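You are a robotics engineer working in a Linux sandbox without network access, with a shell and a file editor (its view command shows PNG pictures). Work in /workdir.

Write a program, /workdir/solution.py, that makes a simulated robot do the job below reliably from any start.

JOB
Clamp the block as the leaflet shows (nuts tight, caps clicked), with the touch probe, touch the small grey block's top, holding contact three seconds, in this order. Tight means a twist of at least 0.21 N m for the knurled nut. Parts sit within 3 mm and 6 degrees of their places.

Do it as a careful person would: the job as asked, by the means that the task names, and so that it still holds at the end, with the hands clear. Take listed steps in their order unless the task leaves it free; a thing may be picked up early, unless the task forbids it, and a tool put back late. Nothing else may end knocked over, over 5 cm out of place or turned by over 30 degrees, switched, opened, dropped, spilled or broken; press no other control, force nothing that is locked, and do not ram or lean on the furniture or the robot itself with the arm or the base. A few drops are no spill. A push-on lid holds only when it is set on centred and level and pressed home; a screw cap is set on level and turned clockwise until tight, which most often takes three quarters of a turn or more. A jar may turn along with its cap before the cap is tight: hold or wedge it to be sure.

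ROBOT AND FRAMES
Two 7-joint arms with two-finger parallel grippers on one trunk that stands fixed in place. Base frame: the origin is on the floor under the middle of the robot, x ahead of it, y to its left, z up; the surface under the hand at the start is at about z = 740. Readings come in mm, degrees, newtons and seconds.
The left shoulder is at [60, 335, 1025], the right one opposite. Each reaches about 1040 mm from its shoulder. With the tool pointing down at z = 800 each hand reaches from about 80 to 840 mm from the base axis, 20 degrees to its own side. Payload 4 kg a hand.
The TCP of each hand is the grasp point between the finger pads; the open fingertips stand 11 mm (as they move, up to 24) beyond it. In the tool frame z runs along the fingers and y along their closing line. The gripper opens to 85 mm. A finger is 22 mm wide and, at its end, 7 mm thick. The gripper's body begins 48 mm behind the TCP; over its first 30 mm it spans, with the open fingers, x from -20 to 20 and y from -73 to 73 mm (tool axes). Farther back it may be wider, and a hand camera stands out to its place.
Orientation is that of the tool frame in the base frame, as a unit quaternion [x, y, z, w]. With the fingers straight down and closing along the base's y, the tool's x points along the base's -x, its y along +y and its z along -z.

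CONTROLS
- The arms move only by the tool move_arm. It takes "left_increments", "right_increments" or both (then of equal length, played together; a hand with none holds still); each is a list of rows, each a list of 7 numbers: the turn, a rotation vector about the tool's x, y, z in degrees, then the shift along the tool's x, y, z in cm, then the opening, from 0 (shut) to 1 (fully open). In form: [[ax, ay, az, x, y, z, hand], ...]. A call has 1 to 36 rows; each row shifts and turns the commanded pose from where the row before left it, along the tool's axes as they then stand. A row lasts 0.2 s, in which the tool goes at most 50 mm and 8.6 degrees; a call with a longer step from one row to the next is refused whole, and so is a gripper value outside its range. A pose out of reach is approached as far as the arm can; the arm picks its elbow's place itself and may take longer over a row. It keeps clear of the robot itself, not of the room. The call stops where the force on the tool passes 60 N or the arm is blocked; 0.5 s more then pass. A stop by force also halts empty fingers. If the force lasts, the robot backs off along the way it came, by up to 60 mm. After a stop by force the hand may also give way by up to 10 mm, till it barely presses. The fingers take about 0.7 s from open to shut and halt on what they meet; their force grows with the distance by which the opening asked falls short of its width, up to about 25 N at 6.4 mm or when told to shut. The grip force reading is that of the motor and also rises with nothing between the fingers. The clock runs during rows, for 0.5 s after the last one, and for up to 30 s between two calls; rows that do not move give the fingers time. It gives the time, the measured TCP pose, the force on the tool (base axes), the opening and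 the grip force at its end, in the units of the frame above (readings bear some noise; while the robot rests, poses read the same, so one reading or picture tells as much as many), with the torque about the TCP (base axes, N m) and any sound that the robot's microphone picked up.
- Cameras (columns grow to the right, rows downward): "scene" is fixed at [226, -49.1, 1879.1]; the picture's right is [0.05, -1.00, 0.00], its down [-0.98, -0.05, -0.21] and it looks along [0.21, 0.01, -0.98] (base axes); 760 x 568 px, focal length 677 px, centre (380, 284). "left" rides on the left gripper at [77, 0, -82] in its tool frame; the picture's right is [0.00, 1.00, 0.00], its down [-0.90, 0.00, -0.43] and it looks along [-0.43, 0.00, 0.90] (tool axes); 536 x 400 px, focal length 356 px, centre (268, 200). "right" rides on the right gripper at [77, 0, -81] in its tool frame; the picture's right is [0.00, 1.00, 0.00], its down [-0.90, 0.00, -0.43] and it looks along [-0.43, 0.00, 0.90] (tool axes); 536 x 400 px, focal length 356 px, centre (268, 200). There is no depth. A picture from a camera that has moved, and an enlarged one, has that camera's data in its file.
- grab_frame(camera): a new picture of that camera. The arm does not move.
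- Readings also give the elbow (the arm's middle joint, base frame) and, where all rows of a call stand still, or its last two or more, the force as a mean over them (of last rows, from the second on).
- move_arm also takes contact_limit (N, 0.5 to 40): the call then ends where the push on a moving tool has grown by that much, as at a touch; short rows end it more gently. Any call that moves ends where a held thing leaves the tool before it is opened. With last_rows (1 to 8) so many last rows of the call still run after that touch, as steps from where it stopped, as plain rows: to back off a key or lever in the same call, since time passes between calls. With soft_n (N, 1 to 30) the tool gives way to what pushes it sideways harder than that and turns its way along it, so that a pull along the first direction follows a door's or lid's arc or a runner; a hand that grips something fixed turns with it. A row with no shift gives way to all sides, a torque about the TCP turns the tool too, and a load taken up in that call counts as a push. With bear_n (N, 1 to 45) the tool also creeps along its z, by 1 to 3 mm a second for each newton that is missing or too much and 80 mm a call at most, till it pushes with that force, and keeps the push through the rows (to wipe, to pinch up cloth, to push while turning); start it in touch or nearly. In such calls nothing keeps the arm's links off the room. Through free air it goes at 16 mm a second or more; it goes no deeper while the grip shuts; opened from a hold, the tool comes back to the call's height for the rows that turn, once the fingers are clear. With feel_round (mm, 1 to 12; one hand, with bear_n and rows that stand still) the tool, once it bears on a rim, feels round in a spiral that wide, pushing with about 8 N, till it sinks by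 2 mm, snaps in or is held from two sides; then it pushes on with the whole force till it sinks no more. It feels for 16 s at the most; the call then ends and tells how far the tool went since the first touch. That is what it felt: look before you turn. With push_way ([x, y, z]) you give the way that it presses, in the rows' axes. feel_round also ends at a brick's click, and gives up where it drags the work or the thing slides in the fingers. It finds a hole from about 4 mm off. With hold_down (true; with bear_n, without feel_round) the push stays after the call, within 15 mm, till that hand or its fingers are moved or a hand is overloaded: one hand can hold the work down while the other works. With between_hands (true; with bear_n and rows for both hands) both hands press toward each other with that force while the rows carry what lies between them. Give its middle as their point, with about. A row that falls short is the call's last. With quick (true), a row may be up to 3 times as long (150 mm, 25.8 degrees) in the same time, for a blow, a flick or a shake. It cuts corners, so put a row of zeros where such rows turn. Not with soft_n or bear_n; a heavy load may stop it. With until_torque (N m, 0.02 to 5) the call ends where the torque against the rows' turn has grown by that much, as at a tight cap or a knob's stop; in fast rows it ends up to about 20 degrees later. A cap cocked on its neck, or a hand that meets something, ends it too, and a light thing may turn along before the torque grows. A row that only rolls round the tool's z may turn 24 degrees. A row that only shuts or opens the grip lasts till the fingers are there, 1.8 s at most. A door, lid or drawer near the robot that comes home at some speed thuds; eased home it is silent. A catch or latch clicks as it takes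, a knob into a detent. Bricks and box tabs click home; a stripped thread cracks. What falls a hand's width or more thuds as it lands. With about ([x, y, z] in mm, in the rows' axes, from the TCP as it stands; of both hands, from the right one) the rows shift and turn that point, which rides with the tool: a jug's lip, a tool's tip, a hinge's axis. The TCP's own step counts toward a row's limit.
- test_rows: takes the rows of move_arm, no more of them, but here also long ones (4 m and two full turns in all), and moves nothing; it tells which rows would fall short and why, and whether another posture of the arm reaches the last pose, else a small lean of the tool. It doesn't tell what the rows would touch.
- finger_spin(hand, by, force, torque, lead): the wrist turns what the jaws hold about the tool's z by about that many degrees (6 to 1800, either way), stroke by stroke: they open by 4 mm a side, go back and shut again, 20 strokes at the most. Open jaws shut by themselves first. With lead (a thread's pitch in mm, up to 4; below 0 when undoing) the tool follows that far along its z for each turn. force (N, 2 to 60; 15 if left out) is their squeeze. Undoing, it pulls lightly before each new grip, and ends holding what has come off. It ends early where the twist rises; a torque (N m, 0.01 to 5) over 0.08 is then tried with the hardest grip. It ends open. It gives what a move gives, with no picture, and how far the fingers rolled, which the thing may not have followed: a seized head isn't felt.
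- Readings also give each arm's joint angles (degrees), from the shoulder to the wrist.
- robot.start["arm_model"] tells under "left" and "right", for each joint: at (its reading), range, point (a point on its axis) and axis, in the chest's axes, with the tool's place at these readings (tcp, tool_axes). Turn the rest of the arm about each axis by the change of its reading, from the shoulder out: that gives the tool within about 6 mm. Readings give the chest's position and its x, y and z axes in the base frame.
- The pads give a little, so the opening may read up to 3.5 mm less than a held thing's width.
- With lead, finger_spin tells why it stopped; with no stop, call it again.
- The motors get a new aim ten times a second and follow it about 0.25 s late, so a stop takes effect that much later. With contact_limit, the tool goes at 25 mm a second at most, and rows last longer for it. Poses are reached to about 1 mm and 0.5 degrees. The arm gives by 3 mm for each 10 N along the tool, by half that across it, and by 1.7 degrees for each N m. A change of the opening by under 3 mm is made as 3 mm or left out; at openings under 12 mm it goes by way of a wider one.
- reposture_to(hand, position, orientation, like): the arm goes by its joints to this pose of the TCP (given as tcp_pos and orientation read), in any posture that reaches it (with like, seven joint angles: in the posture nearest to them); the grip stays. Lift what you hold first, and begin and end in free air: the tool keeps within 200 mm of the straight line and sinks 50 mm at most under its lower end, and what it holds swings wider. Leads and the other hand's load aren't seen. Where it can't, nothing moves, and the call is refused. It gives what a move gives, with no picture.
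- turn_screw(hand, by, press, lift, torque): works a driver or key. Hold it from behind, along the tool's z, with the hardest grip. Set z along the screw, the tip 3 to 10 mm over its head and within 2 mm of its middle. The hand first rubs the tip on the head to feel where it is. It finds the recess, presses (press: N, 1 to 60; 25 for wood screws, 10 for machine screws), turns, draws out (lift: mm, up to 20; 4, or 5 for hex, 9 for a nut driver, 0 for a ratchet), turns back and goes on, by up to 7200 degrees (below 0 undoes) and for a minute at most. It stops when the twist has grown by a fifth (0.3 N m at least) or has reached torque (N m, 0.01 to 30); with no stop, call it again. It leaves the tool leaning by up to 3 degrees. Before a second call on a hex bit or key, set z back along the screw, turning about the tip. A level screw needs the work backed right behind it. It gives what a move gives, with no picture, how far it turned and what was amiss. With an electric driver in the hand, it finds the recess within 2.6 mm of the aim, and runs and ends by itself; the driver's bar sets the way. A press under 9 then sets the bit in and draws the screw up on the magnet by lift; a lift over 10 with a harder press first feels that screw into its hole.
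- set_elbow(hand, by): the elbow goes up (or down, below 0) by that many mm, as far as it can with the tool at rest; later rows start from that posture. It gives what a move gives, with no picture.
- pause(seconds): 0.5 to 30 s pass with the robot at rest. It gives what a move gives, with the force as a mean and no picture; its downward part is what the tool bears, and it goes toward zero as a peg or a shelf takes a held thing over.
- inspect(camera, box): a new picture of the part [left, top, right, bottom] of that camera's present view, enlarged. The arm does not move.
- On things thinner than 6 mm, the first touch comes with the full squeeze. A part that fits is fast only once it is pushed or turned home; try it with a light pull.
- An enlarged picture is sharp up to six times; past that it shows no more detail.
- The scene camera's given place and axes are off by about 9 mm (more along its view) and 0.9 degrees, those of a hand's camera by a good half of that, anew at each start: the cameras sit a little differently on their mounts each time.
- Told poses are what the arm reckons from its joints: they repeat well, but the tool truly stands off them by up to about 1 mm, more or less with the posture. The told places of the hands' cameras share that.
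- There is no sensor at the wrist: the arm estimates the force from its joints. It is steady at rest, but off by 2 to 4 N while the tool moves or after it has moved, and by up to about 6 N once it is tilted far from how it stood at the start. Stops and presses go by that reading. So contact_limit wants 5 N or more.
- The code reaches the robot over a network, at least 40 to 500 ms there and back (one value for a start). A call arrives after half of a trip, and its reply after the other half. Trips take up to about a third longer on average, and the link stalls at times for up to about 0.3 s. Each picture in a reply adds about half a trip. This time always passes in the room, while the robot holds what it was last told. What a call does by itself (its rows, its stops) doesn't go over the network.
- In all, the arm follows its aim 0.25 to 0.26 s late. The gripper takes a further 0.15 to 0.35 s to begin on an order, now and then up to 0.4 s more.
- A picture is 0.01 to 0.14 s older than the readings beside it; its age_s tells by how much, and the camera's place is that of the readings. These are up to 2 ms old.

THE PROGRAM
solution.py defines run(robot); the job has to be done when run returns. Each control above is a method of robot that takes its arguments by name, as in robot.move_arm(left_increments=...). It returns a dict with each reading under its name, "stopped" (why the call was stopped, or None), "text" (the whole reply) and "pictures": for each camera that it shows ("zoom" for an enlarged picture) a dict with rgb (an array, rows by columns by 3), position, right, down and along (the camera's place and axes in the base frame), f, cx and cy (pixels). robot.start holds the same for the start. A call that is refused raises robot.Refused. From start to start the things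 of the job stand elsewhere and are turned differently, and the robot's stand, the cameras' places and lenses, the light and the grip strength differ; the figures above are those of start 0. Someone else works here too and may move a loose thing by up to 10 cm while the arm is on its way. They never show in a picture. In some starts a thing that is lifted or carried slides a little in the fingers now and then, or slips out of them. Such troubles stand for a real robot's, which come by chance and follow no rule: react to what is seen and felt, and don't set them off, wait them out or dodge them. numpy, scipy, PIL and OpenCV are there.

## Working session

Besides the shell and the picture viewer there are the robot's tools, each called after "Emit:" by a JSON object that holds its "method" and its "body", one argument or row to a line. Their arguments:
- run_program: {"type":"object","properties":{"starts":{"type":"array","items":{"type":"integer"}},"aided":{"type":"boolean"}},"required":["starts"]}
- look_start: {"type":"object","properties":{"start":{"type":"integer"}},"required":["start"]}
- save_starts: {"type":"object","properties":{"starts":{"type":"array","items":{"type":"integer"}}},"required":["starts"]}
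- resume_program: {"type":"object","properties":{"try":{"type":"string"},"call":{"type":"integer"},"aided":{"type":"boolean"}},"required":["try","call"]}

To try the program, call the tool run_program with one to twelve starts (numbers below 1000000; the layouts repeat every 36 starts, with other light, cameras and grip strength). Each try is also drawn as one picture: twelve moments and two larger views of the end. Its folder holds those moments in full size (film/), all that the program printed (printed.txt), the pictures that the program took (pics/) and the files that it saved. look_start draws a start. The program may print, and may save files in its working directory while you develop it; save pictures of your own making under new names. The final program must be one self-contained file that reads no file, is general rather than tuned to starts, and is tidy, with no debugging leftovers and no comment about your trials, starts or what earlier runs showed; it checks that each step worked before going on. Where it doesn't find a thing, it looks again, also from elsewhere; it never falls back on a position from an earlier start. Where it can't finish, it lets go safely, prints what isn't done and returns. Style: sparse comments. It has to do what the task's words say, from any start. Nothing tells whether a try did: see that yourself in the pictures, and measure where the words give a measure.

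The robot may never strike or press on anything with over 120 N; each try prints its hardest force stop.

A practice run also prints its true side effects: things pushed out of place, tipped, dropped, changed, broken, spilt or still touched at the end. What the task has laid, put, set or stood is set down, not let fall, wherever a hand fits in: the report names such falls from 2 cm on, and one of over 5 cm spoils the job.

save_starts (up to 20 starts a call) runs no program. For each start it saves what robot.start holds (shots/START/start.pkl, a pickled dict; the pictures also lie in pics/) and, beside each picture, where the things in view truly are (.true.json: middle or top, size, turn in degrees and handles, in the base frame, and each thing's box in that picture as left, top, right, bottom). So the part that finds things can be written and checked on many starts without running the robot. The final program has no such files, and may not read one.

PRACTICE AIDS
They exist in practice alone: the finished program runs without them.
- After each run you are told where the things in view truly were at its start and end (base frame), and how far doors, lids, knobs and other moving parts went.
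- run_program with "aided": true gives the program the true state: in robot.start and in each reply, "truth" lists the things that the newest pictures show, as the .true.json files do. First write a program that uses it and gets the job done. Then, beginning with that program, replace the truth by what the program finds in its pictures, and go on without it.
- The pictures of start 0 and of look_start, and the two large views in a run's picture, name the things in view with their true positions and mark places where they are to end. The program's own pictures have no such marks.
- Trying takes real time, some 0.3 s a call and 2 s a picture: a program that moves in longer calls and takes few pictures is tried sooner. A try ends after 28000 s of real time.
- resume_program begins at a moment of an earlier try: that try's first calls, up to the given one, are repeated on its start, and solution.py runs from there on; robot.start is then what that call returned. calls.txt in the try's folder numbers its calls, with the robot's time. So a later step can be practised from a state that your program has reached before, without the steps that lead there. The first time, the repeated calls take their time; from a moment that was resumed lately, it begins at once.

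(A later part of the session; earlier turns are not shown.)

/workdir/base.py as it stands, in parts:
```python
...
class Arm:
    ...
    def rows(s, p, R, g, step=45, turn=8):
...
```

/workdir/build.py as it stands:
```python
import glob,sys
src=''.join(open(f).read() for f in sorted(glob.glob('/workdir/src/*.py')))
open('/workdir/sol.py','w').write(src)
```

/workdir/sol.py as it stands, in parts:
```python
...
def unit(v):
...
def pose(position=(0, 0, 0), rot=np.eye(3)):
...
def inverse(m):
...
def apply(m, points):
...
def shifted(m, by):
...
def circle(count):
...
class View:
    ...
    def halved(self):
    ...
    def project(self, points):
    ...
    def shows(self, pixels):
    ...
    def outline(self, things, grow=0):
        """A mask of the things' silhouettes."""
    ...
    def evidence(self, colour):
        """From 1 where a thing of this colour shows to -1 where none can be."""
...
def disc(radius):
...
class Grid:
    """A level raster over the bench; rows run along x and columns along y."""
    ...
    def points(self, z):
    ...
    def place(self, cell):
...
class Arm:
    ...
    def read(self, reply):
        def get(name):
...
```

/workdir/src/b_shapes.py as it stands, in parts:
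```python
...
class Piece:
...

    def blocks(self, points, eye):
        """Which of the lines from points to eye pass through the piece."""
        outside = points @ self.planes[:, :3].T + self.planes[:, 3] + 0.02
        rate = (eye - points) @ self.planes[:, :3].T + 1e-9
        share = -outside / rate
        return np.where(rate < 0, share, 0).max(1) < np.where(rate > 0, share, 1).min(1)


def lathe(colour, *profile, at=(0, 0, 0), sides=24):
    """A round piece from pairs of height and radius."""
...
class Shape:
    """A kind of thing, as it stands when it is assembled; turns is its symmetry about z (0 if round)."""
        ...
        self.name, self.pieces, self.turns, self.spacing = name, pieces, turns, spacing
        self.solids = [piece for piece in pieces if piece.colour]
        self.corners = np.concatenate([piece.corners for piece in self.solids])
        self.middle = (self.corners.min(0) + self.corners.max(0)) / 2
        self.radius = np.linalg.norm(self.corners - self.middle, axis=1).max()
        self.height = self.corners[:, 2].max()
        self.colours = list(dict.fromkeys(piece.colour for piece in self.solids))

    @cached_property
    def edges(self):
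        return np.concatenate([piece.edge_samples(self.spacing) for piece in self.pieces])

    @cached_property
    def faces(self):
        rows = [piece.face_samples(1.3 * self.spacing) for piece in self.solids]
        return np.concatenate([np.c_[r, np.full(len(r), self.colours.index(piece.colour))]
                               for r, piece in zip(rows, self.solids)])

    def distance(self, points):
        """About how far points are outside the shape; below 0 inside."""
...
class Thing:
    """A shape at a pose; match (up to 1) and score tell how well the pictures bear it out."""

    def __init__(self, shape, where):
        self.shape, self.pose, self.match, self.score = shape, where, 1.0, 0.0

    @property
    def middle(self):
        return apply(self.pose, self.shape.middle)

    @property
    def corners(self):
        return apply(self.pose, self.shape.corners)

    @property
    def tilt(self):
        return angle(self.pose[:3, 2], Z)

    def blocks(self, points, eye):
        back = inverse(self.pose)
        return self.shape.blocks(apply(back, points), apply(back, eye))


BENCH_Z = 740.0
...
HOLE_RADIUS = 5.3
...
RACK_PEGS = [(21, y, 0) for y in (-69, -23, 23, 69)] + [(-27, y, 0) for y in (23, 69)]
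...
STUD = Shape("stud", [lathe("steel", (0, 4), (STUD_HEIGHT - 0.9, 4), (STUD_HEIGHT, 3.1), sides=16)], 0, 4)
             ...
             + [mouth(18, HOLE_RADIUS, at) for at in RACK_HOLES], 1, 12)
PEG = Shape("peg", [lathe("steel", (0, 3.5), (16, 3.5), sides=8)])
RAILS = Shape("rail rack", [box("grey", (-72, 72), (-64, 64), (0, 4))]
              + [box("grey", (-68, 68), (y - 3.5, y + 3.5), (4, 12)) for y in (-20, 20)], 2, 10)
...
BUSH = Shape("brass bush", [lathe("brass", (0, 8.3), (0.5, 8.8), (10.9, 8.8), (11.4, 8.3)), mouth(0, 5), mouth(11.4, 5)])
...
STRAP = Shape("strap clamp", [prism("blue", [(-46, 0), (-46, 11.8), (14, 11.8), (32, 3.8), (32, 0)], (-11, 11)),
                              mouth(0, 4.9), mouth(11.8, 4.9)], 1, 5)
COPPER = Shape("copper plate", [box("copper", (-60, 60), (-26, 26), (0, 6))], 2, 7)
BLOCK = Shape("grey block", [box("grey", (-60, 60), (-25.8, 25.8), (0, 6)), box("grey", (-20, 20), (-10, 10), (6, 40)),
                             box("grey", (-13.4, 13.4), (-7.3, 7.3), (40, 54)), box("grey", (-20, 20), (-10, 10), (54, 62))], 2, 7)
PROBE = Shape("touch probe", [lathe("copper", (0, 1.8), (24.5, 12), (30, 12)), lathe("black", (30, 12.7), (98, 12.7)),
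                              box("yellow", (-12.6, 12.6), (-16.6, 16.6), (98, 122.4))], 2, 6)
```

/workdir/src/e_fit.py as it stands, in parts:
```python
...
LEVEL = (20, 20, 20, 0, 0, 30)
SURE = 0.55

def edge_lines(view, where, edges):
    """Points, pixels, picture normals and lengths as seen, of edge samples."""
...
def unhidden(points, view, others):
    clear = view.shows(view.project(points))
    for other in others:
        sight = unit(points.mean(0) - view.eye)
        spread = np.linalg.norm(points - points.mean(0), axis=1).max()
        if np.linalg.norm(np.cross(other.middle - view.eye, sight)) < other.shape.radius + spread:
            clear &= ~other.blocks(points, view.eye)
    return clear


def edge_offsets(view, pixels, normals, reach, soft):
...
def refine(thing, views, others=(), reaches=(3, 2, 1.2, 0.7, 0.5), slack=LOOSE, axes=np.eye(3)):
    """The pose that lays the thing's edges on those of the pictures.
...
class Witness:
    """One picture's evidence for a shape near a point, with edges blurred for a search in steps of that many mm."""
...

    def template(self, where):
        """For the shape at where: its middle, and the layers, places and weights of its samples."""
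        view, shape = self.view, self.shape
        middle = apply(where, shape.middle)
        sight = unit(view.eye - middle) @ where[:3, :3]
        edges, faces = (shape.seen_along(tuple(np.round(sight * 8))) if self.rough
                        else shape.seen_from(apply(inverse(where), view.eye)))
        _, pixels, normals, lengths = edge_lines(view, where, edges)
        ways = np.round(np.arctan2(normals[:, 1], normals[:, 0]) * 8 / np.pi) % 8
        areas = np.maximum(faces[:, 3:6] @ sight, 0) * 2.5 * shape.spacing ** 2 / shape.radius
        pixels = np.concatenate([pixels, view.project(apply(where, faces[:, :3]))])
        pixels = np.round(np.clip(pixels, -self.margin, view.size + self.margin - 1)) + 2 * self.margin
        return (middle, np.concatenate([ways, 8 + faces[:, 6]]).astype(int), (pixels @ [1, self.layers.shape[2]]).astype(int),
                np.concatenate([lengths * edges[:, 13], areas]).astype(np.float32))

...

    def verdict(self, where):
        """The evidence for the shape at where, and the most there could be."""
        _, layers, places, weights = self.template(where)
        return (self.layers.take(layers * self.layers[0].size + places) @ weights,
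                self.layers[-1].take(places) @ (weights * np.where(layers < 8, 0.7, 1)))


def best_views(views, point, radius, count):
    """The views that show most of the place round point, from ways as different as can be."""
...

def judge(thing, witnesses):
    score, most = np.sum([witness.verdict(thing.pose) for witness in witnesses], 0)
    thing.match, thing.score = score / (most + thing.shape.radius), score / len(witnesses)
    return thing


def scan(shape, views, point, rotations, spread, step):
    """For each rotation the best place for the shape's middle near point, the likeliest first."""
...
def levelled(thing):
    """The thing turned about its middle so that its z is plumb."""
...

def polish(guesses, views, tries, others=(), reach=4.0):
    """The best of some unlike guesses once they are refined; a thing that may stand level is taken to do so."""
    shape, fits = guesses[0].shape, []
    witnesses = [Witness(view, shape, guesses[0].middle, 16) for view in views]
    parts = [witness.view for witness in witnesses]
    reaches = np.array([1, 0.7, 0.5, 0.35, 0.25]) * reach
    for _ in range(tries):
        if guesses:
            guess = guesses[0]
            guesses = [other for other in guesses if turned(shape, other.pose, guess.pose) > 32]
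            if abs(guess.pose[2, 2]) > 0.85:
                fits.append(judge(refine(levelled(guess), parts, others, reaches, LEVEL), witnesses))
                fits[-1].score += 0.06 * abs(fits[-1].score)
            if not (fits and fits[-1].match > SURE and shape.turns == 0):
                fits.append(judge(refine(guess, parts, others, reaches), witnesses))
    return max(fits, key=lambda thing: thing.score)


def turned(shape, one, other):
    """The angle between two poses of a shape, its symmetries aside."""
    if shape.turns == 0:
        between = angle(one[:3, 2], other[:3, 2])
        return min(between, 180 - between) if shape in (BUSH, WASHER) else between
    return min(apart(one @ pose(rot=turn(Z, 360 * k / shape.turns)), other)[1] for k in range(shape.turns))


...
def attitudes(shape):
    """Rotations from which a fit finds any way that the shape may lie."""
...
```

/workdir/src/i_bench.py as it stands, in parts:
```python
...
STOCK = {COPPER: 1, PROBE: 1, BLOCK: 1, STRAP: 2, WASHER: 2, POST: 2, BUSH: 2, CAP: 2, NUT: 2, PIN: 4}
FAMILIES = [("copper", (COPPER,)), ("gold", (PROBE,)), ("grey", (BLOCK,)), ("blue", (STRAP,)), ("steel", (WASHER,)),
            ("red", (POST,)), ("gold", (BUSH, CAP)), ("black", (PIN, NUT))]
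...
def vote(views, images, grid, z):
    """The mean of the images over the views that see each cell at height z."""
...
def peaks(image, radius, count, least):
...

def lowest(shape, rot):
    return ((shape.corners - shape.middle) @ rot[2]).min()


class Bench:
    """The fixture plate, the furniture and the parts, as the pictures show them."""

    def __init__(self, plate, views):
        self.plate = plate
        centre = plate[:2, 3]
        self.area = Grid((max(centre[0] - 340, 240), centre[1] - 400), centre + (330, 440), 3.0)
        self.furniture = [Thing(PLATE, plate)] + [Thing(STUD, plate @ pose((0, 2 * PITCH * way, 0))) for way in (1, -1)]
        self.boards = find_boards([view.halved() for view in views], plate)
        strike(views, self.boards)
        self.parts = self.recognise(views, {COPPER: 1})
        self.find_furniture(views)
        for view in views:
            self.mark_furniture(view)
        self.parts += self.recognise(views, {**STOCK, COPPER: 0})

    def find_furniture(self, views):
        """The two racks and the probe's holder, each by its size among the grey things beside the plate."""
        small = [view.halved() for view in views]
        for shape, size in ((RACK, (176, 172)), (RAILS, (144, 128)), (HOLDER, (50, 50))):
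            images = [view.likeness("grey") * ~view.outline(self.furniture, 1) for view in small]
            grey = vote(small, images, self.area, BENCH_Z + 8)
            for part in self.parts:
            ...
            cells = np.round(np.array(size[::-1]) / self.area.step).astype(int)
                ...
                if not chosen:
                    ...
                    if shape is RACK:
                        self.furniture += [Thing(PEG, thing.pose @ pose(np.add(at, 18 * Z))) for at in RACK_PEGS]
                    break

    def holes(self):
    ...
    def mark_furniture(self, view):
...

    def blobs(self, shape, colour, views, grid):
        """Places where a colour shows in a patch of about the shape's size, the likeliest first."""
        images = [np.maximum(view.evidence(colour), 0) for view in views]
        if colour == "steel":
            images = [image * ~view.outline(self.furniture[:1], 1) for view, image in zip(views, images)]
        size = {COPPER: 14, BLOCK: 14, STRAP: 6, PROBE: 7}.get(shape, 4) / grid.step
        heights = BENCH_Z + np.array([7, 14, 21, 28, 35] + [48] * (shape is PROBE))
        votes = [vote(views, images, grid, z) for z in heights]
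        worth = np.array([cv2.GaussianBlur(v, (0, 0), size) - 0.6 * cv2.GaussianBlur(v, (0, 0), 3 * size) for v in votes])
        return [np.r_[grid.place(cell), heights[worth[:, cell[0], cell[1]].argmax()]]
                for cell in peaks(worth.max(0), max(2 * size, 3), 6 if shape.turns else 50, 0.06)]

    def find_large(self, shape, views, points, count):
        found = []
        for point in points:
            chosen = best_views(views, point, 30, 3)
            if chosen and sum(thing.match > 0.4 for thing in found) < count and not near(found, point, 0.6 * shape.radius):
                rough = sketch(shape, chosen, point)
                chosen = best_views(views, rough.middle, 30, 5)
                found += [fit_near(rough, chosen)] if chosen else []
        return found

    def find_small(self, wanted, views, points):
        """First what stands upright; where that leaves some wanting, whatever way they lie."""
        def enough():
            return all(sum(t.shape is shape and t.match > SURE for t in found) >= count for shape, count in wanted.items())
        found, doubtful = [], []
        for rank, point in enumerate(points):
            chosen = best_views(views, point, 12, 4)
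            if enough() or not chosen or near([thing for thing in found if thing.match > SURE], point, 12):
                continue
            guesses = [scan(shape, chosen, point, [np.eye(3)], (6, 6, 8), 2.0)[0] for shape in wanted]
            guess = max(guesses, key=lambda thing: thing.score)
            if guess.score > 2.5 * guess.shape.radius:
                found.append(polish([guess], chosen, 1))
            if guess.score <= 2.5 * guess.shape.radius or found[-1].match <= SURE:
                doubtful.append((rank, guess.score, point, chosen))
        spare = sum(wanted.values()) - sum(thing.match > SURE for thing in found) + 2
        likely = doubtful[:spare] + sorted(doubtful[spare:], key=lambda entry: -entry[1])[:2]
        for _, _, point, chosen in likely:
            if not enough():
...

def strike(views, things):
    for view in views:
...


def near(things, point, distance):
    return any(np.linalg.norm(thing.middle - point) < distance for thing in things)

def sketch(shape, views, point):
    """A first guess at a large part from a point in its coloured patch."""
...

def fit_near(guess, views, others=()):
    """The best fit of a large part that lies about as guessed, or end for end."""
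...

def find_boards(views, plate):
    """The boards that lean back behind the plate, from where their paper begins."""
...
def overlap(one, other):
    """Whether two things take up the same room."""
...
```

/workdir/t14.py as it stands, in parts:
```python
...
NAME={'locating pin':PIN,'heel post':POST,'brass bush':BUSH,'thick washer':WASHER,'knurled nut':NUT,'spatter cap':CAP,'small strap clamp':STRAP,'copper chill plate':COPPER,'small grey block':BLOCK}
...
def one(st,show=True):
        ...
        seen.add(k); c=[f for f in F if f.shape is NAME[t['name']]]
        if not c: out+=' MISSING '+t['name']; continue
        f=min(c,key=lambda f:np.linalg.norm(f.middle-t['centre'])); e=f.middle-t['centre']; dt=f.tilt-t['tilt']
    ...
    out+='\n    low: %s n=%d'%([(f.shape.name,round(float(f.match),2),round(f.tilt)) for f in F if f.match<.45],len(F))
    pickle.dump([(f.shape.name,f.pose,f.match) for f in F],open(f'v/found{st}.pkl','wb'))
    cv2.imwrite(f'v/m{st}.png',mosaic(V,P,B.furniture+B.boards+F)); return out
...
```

```bash
cd /workdir; cat > src/c_zrelief.py <<'E'


class Relief:
    """The height of the highest thing over each cell of a grid."""

    def __init__(self, things, grid):
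        self.grid, self.heights = grid, np.full(grid.shape, BENCH_Z, np.float32)
        for thing in things:
            for piece in thing.shape.solids:
                self.add(piece, thing.pose)

    def add(self, piece, where):
        corners = apply(where, piece.corners)
        cells = self.grid.cell(corners)
        low = np.maximum(np.floor(cells.min(0)).astype(int), 0)
        high = np.minimum(np.ceil(cells.max(0)).astype(int) + 1, self.grid.shape)
        if np.any(high <= low):
            return
        inside = np.zeros(high - low, np.uint8)
        cv2.fillConvexPoly(inside, cv2.convexHull(np.round((cells - low)[:, ::-1] * 16).astype(np.int32)), 1, shift=4)
        x, y = (self.grid.low[k] + np.arange(low[k], high[k]) * self.grid.step for k in (0, 1))
        top = np.full(inside.shape, corners[:, 2].max())
        for a, b, c, d in piece.planes @ inverse(where):
            if c > 0.15:
                top = np.minimum(top, (-d - a * x[:, None] - b * y) / c)
        patch = self.heights[low[0]:high[0], low[1]:high[1]]
        np.maximum(patch, top, out=patch, where=inside > 0)

    def drill(self, holes):
        for hole in holes:
            column, row = np.round(self.grid.cell(hole[:3, 3])[::-1] * 16).astype(int)
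            cv2.circle(self.heights, (column, row), int(16 * HOLE_RADIUS / self.grid.step), BENCH_Z, -1, shift=4)
        return self

    def grown(self, by):
        """The relief widened and raised by so many mm; below 0 it is only narrowed."""
        other = Relief([], self.grid)
        kernel = disc(abs(by) / self.grid.step + 0.3).astype(np.uint8)
        other.heights = cv2.dilate(self.heights, kernel) + by if by > 0 else cv2.erode(self.heights, kernel)
        return other

    def above(self, points):
        """How far the lowest of the points is above the relief."""
        cells = np.clip(np.round(self.grid.cell(points)).astype(int), 0, np.array(self.grid.shape) - 1)
        return (points[..., 2] - self.heights[cells[..., 0], cells[..., 1]]).min(-1)

    def under(self, thing):
        """How far a thing would have to sink to rest on the relief."""
        return self.above(apply(thing.pose, thing.shape.edges[:, :3]))
E
python3 - <<'E'
s=open('/workdir/src/e_fit.py').read()
a=s.index('def polish'); b=s.index('def turned')
s=s[:a]+'''def polish(guesses, views, tries, ground, others=(), reach=4.0):
    """The best of some unlike guesses once they are refined; a thing is likelier to stand level and to rest on the ground."""
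    shape, fits = guesses[0].shape, []
    witnesses = [Witness(view, shape, guesses[0].middle, 16) for view in views]
    parts = [witness.view for witness in witnesses]
    reaches = np.array([1, 0.7, 0.5, 0.35, 0.25]) * reach

    def enter(thing, bonus):
        judge(thing, witnesses, others)
        credit = bonus - 0.04 * np.clip(abs(ground.under(thing)) - 1.5, 0, 8)
        thing.score += credit * abs(thing.score)
        thing.match += credit * abs(thing.match)
        fits.append(thing)
    for _ in range(tries):
        if guesses:
            guess = guesses[0]
            guesses = [other for other in guesses if turned(shape, other.pose, guess.pose) > 32]
            if abs(guess.pose[2, 2]) > 0.85:
                level = refine(levelled(guess), parts, others, reaches[:3], LEVEL)
                drop = ground.under(level)
                if abs(drop) < 9:
                    level = refine(Thing(shape, shifted(level.pose, -drop * Z)), parts, others, reaches[1:], STANDING)
                enter(level, 0.08)
            if abs(guess.pose[2, 2]) < 0.999 or shape.turns:
                enter(refine(guess, parts, others, reaches), 0.0)
    return max(fits, key=lambda thing: thing.score)


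'''+s[b:]
s=s.replace("SURE = 0.55","STANDING = (20, 20, 0.03, 0, 0, 30)\nSURE = 0.5")
s=s.replace('''    def template(self, where):''','''    def template(self, where, others=()):''')
s=s.replace('''        _, pixels, normals, lengths = edge_lines(view, where, edges)
        ways =''','''        if others:
            edges, faces = (rows[unhidden(apply(where, rows[:, :3]), view, others)] for rows in (edges, faces))
        _, pixels, normals, lengths = edge_lines(view, where, edges)
        ways =''')
s=s.replace('''    def verdict(self, where):''','''    def verdict(self, where, others):''').replace("_, layers, places, weights = self.template(where)\n        return (","_, layers, places, weights = self.template(where, others)\n        return (")
s=s.replace("def judge(thing, witnesses):","def judge(thing, witnesses, others=()):").replace("witness.verdict(thing.pose)","witness.verdict(thing.pose, others)")
s=s.replace('''    clear = view.shows(view.project(points))
    for other in others:
        sight = unit(points.mean(0) - view.eye)
        spread = np.linalg.norm(points - points.mean(0), axis=1).max()
        if np.linalg.norm(np.cross(other.middle - view.eye, sight)) < other.shape.radius + spread:
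            clear &= ~other.blocks(points, view.eye)
    return clear''','''    clear = view.shows(view.project(points))
    if others and len(points):
        centre = points.mean(0)
        sight, spread = unit(centre - view.eye), np.linalg.norm(points - centre, axis=1).max()
        middles = np.array([other.middle for other in others]) - view.eye
        for other, off in zip(others, np.linalg.norm(np.cross(middles, sight), axis=1)):
            if off < other.shape.radius + spread:
                clear &= ~other.blocks(points - 0.7 * sight, view.eye)
    return clear''')
open('/workdir/src/e_fit.py','w').write(s)

s=open('/workdir/src/b_shapes.py').read()
s=s.replace('''PEG = Shape("peg", [lathe("steel", (0, 3.5), (16, 3.5), sides=8)])''','''PEG = Shape("peg", [lathe("steel", (0, 3.5), (16, 3.5), sides=8)])
BOSS = Shape("boss", [lathe("steel", (0, 7.5), (7, 7.5), sides=12)])''')
s=s.replace('''    @property
    def middle(self):
        return apply(self.pose, self.shape.middle)''','''    @cached_property
    def middle(self):
        return apply(self.pose, self.shape.middle)''')
open('/workdir/src/b_shapes.py','w').write(s)

s=open('/workdir/src/i_bench.py').read()
a=s.index('        self.parts = self.recognise(views, {COPPER: 1})'); b=s.index('    def find_furniture')
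s=s[:a]+'''        self.parts, self.clutter, self.leads = [], [], []
        self.recognise(views, {COPPER: 1})
        self.find_furniture(views)
        for view in views:
            self.mark_furniture(view)
        self.recognise(views, {**STOCK, COPPER: 0})

    def around(self, point, distance, but=()):
        """The things that come within about that distance of point, seen from above."""
        return [thing for thing in self.furniture + self.parts + self.boards + self.clutter if thing not in but
                and np.linalg.norm((thing.middle - point)[:2]) < distance + thing.shape.radius]

    def ground(self, point, but=()):
        """What a thing near point can rest on."""
        things = [thing for thing in self.around(point, 100, but) if thing.shape not in (STUD, PEG)]
        furniture = Relief([thing for thing in things if thing in self.furniture], Grid(point[:2] - 120, point[:2] + 120, 1.0))
        furniture.drill(self.holes())
        for thing in things:
            for piece in thing.shape.solids if thing in self.parts else []:
                furniture.add(piece, thing.pose)
        return furniture.grown(-2)

'''+s[b:]
s=s.replace('''for at in RACK_PEGS]
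''','''for at in RACK_PEGS]
                        self.furniture += [Thing(BOSS, thing.pose @ pose(np.add(at, 18 * Z))) for at in RACK_PEGS[:2]]
''')
a=s.index('    def blobs('); b=s.index('def strike')
s=s[:a]+'''    def blobs(self, shape, colour, views, grid):
        """Places where a colour shows in a patch of about the shape's size, each with its strength; lines count less."""
        images = [np.maximum(view.evidence(colour), 0) for view in views]
        if colour == "steel":
            images = [image * ~view.outline(self.furniture[:1], 1) for view, image in zip(views, images)]
        size = {COPPER: 14, BLOCK: 14, STRAP: 6, PROBE: 7}.get(shape, 4) / grid.step
        heights, worth = BENCH_Z + np.array([7, 14, 21, 28, 35] + [48] * (shape is PROBE)), []
        for z in heights:
            votes = vote(views, images, grid, z)
            if shape not in (COPPER, BLOCK, STRAP):
                lines = [cv2.morphologyEx(votes, cv2.MORPH_OPEN, np.ones(box, np.uint8)) for box in ((1, 23), (23, 1))]
                votes -= 0.6 * np.maximum(*lines)
            worth.append(cv2.GaussianBlur(votes, (0, 0), size) - 0.6 * cv2.GaussianBlur(votes, (0, 0), 3 * size))
        best, level = np.max(worth, 0), np.argmax(worth, 0)
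        return [(np.r_[grid.place(cell), heights[level[cell]]], best[cell])
                for cell in peaks(best, max(2 * size, 3), 6 if shape.turns else 50, 0.04)]

    def fit_blob(self, shapes, views, point):
        """The best fit to a blob; of a small part, only as it stands upright."""
        chosen = best_views(views, point, 30 if shapes[0].turns else 12, 3 if shapes[0].turns else 4)
        if not chosen:
            return None
        if shapes[0].turns:
            rough = sketch(shapes[0], chosen, point)
            return self.fit_near(rough, best_views(views, rough.middle, 30, 5) or chosen)
        guesses = [scan(shape, chosen, point, [np.eye(3)], (6, 6, 8), 2.0)[0] for shape in shapes]
        fits = [polish([guess], chosen, 1, self.ground(point), self.around(point, 40))
                for guess in guesses if guess.score > 2.5 * guess.shape.radius]
        return max(fits, key=lambda thing: thing.score, default=None)

    def fit_near(self, guess, views):
        """The best fit of a large part that lies about as guessed, or end for end."""
        shape, axis = guess.shape, 2 if guess.shape is PROBE else 0
        ways = [rot for rot in attitudes(shape) if abs(rot[:2, axis] @ unit(guess.pose[:2, axis])) > 0.92
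                and (shape is not PROBE or rot[:, 2] @ guess.pose[:3, 2] > 0)]
        return polish(scan(shape, views, guess.middle, ways, (9, 9, 9), 3.0), views, 2,
                      self.ground(guess.middle, [guess]), self.around(guess.middle, 80, [guess]), 6.0)

    def fit_any_way(self, shapes, views, point, but=()):
        """The best fit of any of some round shapes near point, whatever way it lies."""
        ground, others = self.ground(point, but), self.around(point, 50, but)
        fits = [polish(scan(shape, views, point, attitudes(shape), (4, 4, 6), 2.0), views, 4, ground, others) for shape in shapes]
        return max(fits, key=lambda thing: thing.score)

    def recognise(self, views, wanted, grid=None):
        """Adds what is surely there of the wanted parts and strikes it from the views; keeps other blobs as leads."""
        small = [view.halved() for view in views]
        for colour, family in FAMILIES:
            count, new, leads = sum(wanted.get(shape, 0) for shape in family), [], []
            for point, strength in self.blobs(family[0], colour, small, grid or self.area) if count else []:
                if len(new) == count or any(thing.distance(point) < 4 for thing in new):
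                    continue
                thing = self.fit_blob(family, views, point)
                sure = thing and thing.match > {BLOCK: 0.3, PROBE: 0.4, STRAP: 0.4}.get(thing.shape, SURE)
                if sure and not any(overlap(thing, other) for other in new + self.parts):
                    new.append(thing)
                else:
                    leads.append((strength + (max(thing.match - 0.2, 0) if thing else 0), family, point))
            strike(views + small, new)
            self.parts += new
            self.leads += [lead for lead in leads if len(new) < count and all(thing.distance(lead[2]) > 4 for thing in new)]
        self.leads.sort(key=lambda lead: -lead[0])


'''+s[b:]
a=s.index('def near('); b=s.index('def sketch'); s=s[:a]+s[b:]
a=s.index('def fit_near(guess'); b=s.index('def find_boards'); s=s[:a]+s[b:]
a=s.index('def lowest('); b=s.index('class Bench'); s=s[:a]+s[b:]
open('/workdir/src/i_bench.py','w').write(s)
s=open('/workdir/src/b_shapes.py').read()
s=s.replace('''    def blocks(self, points, eye):
        back =''','''    def distance(self, point):
        return self.shape.distance(apply(inverse(self.pose), point)[None])[0]

    def blocks(self, points, eye):
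        back =''')
open('/workdir/src/b_shapes.py','w').write(s)
s=open('/workdir/t14.py').read()
a=s.index("        if not c: out+="); b=s.index("    pickle.dump(")
s=s[:a]+'''        f=min(c,key=lambda f:np.linalg.norm(f.middle-t['centre'])) if c else None
        if f is None or np.linalg.norm(f.middle-t['centre'])>20:
            L=[l for l in B.leads if NAME[t['name']] in l[1]]; d=[np.linalg.norm((l[2]-t['centre'])[:2]) for l in L]; r=[i for i,x in enumerate(d) if x<(45 if NAME[t['name']].turns else 15)]
            out+=' [%s t%d lead %s]'%(t['name'].split()[-1],t['tilt'],'%d %.2f'%(r[0],L[r[0]][0]) if r else 'NONE '+str(t['centre'])); continue
        e=f.middle-t['centre']; dt=f.tilt-t['tilt']
        if f.shape is BUSH: dt=min(abs(dt),abs(180-f.tilt-t['tilt']))
        if np.linalg.norm(e)>3.5 or abs(dt)>12: out+='\\n    BAD %s %s tilt %d: err %s tilt %d m%.2f'%(t['name'],t['centre'],t['tilt'],e.round(),f.tilt,f.match)
    out+=' lack '+' '.join('%s%d'%(s.name.split()[-1],n-sum(f.shape is s for f in F)) for s,n in STOCK.items() if n!=sum(f.shape is s for f in F))
    pickle.dump([(l[0],[s.name for s in l[1]],l[2]) for l in B.leads],open(f'v/leads{st}.pkl','wb'))
'''+s[b:]
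open('/workdir/t14.py','w').write(s)
E
python3 build.py; time python3 t14.py
```

```text
0: 11s [pin t0 lead 2 0.58] [pin t0 lead 0 0.63] [pin t0 lead 3 0.56] [pin t0 lead 12 0.39] [cap t0 lead 0 0.94] lack cap1 pin4
11: 9s [pin t90 lead 1 0.65] [pin t0 lead 7 0.57] [pin t0 lead 2 0.62] [nut t39 lead 0 0.79] lack nut1 pin3
12: 14s [pin t0 lead 6 0.55] [pin t0 lead 5 0.56] [pin t0 lead 1 0.66] [pin t0 lead 3 0.59] [block t7 lead 0 0.72] [post t72 lead 0 0.73] lack block1 post1 nut1 pin4
13: 9s [pin t0 lead 1 0.64] [pin t0 lead 2 0.62] [pin t90 lead 0 0.67] [pin t0 lead 3 0.57] lack pin4
14: 11s [pin t0 lead 1 0.62] [pin t0 lead 0 0.66] [block t10 lead 0 0.74] [clamp t0 lead 0 0.63] lack block1 clamp1 bush-1 cap1 pin2
15: 13s [pin t90 lead 1 0.65] [pin t0 lead 0 0.66] [pin t0 lead 4 0.57] [post t180 lead 0 1.01] [nut t0 lead NONE [513.0, 305.0, 766.0]] lack post1 bush-1 cap1 nut1 pin3
18: 11s [pin t90 lead 0 0.67] [pin t45 lead 1 0.60] lack bush-1 cap1 pin2
4: 15s [pin t90 lead 0 0.66] [pin t0 lead 3 0.58] [pin t0 lead 1 0.61] [block t0 lead 0 0.74] [clamp t0 lead 0 0.52] [cap t0 lead NONE [641.0, 297.0, 748.0]] lack block1 clamp1 bush-2 cap2 pin3
6: 8s [pin t90 lead 0 0.66] [pin t0 lead 4 0.57] [pin t0 lead 1 0.63] [post t180 lead 0 0.97] lack post1 pin3
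7: 8s [pin t0 lead 5 0.54] [pin t0 lead 6 0.53] [pin t90 lead 2 0.59] [pin t0 lead 0 0.60] [plate t0 lead 0 0.75] [cap t0 lead NONE [429.0, 407.0, 748.0]] lack plate1 bush-2 cap2 pin4
8: 8s [pin t0 lead 1 0.56] [post t55 lead 0 0.73] [cap t0 lead NONE [501.0, 56.0, 748.0]] lack post1 bush-2 cap2 pin1
9: 9s [pin t0 lead 0 0.62] [pin t0 lead 7 0.52] [pin t0 lead 2 0.60] [bush t90 lead 0 0.82] [cap t0 lead NONE [487.0, 34.0, 748.0]] lack bush-1 cap2 pin3
19: 12s [pin t0 lead 1 0.63] [pin t0 lead 3 0.57] [pin t0 lead 4 0.55] [pin t0 lead 2 0.58] [post t180 lead 0 0.89] [cap t90 lead 0 0.74] [nut t90 lead 0 0.68] lack post1 cap2 nut1 pin4
21: 7s [pin t45 lead 0 0.65] [pin t0 lead 1 0.64] [pin t0 lead 2 0.61] [pin t0 lead 5 0.56] lack bush-1 cap1 pin4
22: 13s [pin t0 lead 2 0.59] [pin t0 lead 1 0.60]
    BAD knurled nut [511.0, 420.0, 751.0] tilt 33: err [ 0.  3. -3.] tilt 0 m0.56 [cap t0 lead NONE [492.0, 214.0, 748.0]] lack bush-1 cap1 pin2
25: 12s [pin t0 lead 6 0.53] [pin t0 lead 1 0.63] [pin t0 lead 0 0.68] [plate t0 lead 0 0.78] [post t71 lead 0 0.73] [cap t89 lead 0 0.79] lack plate1 post1 cap1 pin3
28: 11s [pin t0 lead 1 0.62] [pin t0 lead 5 0.57] [pin t0 lead 3 0.59] [pin t90 lead 0 0.66] [cap t0 lead 0 0.86] lack cap1 pin4
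29: 18s [pin t0 lead 0 0.65] [block t15 lead 0 0.72] lack block1 pin1
31: 12s [pin t51 lead 0 0.63] [pin t0 lead 12 0.38] [pin t0 lead 5 0.54] [post t72 lead 0 0.72] [cap t0 lead NONE [628.0, 385.0, 766.0]] lack post1 bush-2 cap2 pin3
32: 8s [pin t0 lead 3 0.57] [pin t0 lead 8 0.49] [pin t0 lead 2 0.60] [pin t0 lead 1 0.60] [nut t124 lead 0 0.64] [cap t0 lead NONE [427.0, 306.0, 748.0]] lack bush-2 cap2 nut1 pin4
34: 9s [pin t0 lead 2 0.63] [pin t90 lead 1 0.66] [pin t0 lead 3 0.63] [pin t0 lead 0 0.66] lack pin4
real	2m24.116s
user	4m13.551s
sys	0m7.288s
```

```bash
cd /workdir; ls; wc -l src/*.py
```

```text
__pycache__
base.py
build.py
data.py
dev.py
pics
runs
shots
sol.py
solution.py
src
start0
t1.py
t10.py
t11.py
t12.py
t13.py
t14.py
t15.py
t2.py
t3.py
t4.py
t5.py
t6.py
t7.py
t8.py
t9.py
tile.py
v
  101 src/a_geom.py
  176 src/b_shapes.py
  183 src/c_view.py
   49 src/c_zrelief.py
   98 src/d_plate.py
  212 src/e_fit.py
   36 src/g_hand.py
  208 src/h_arm.py
  199 src/i_bench.py
 1262 total
```

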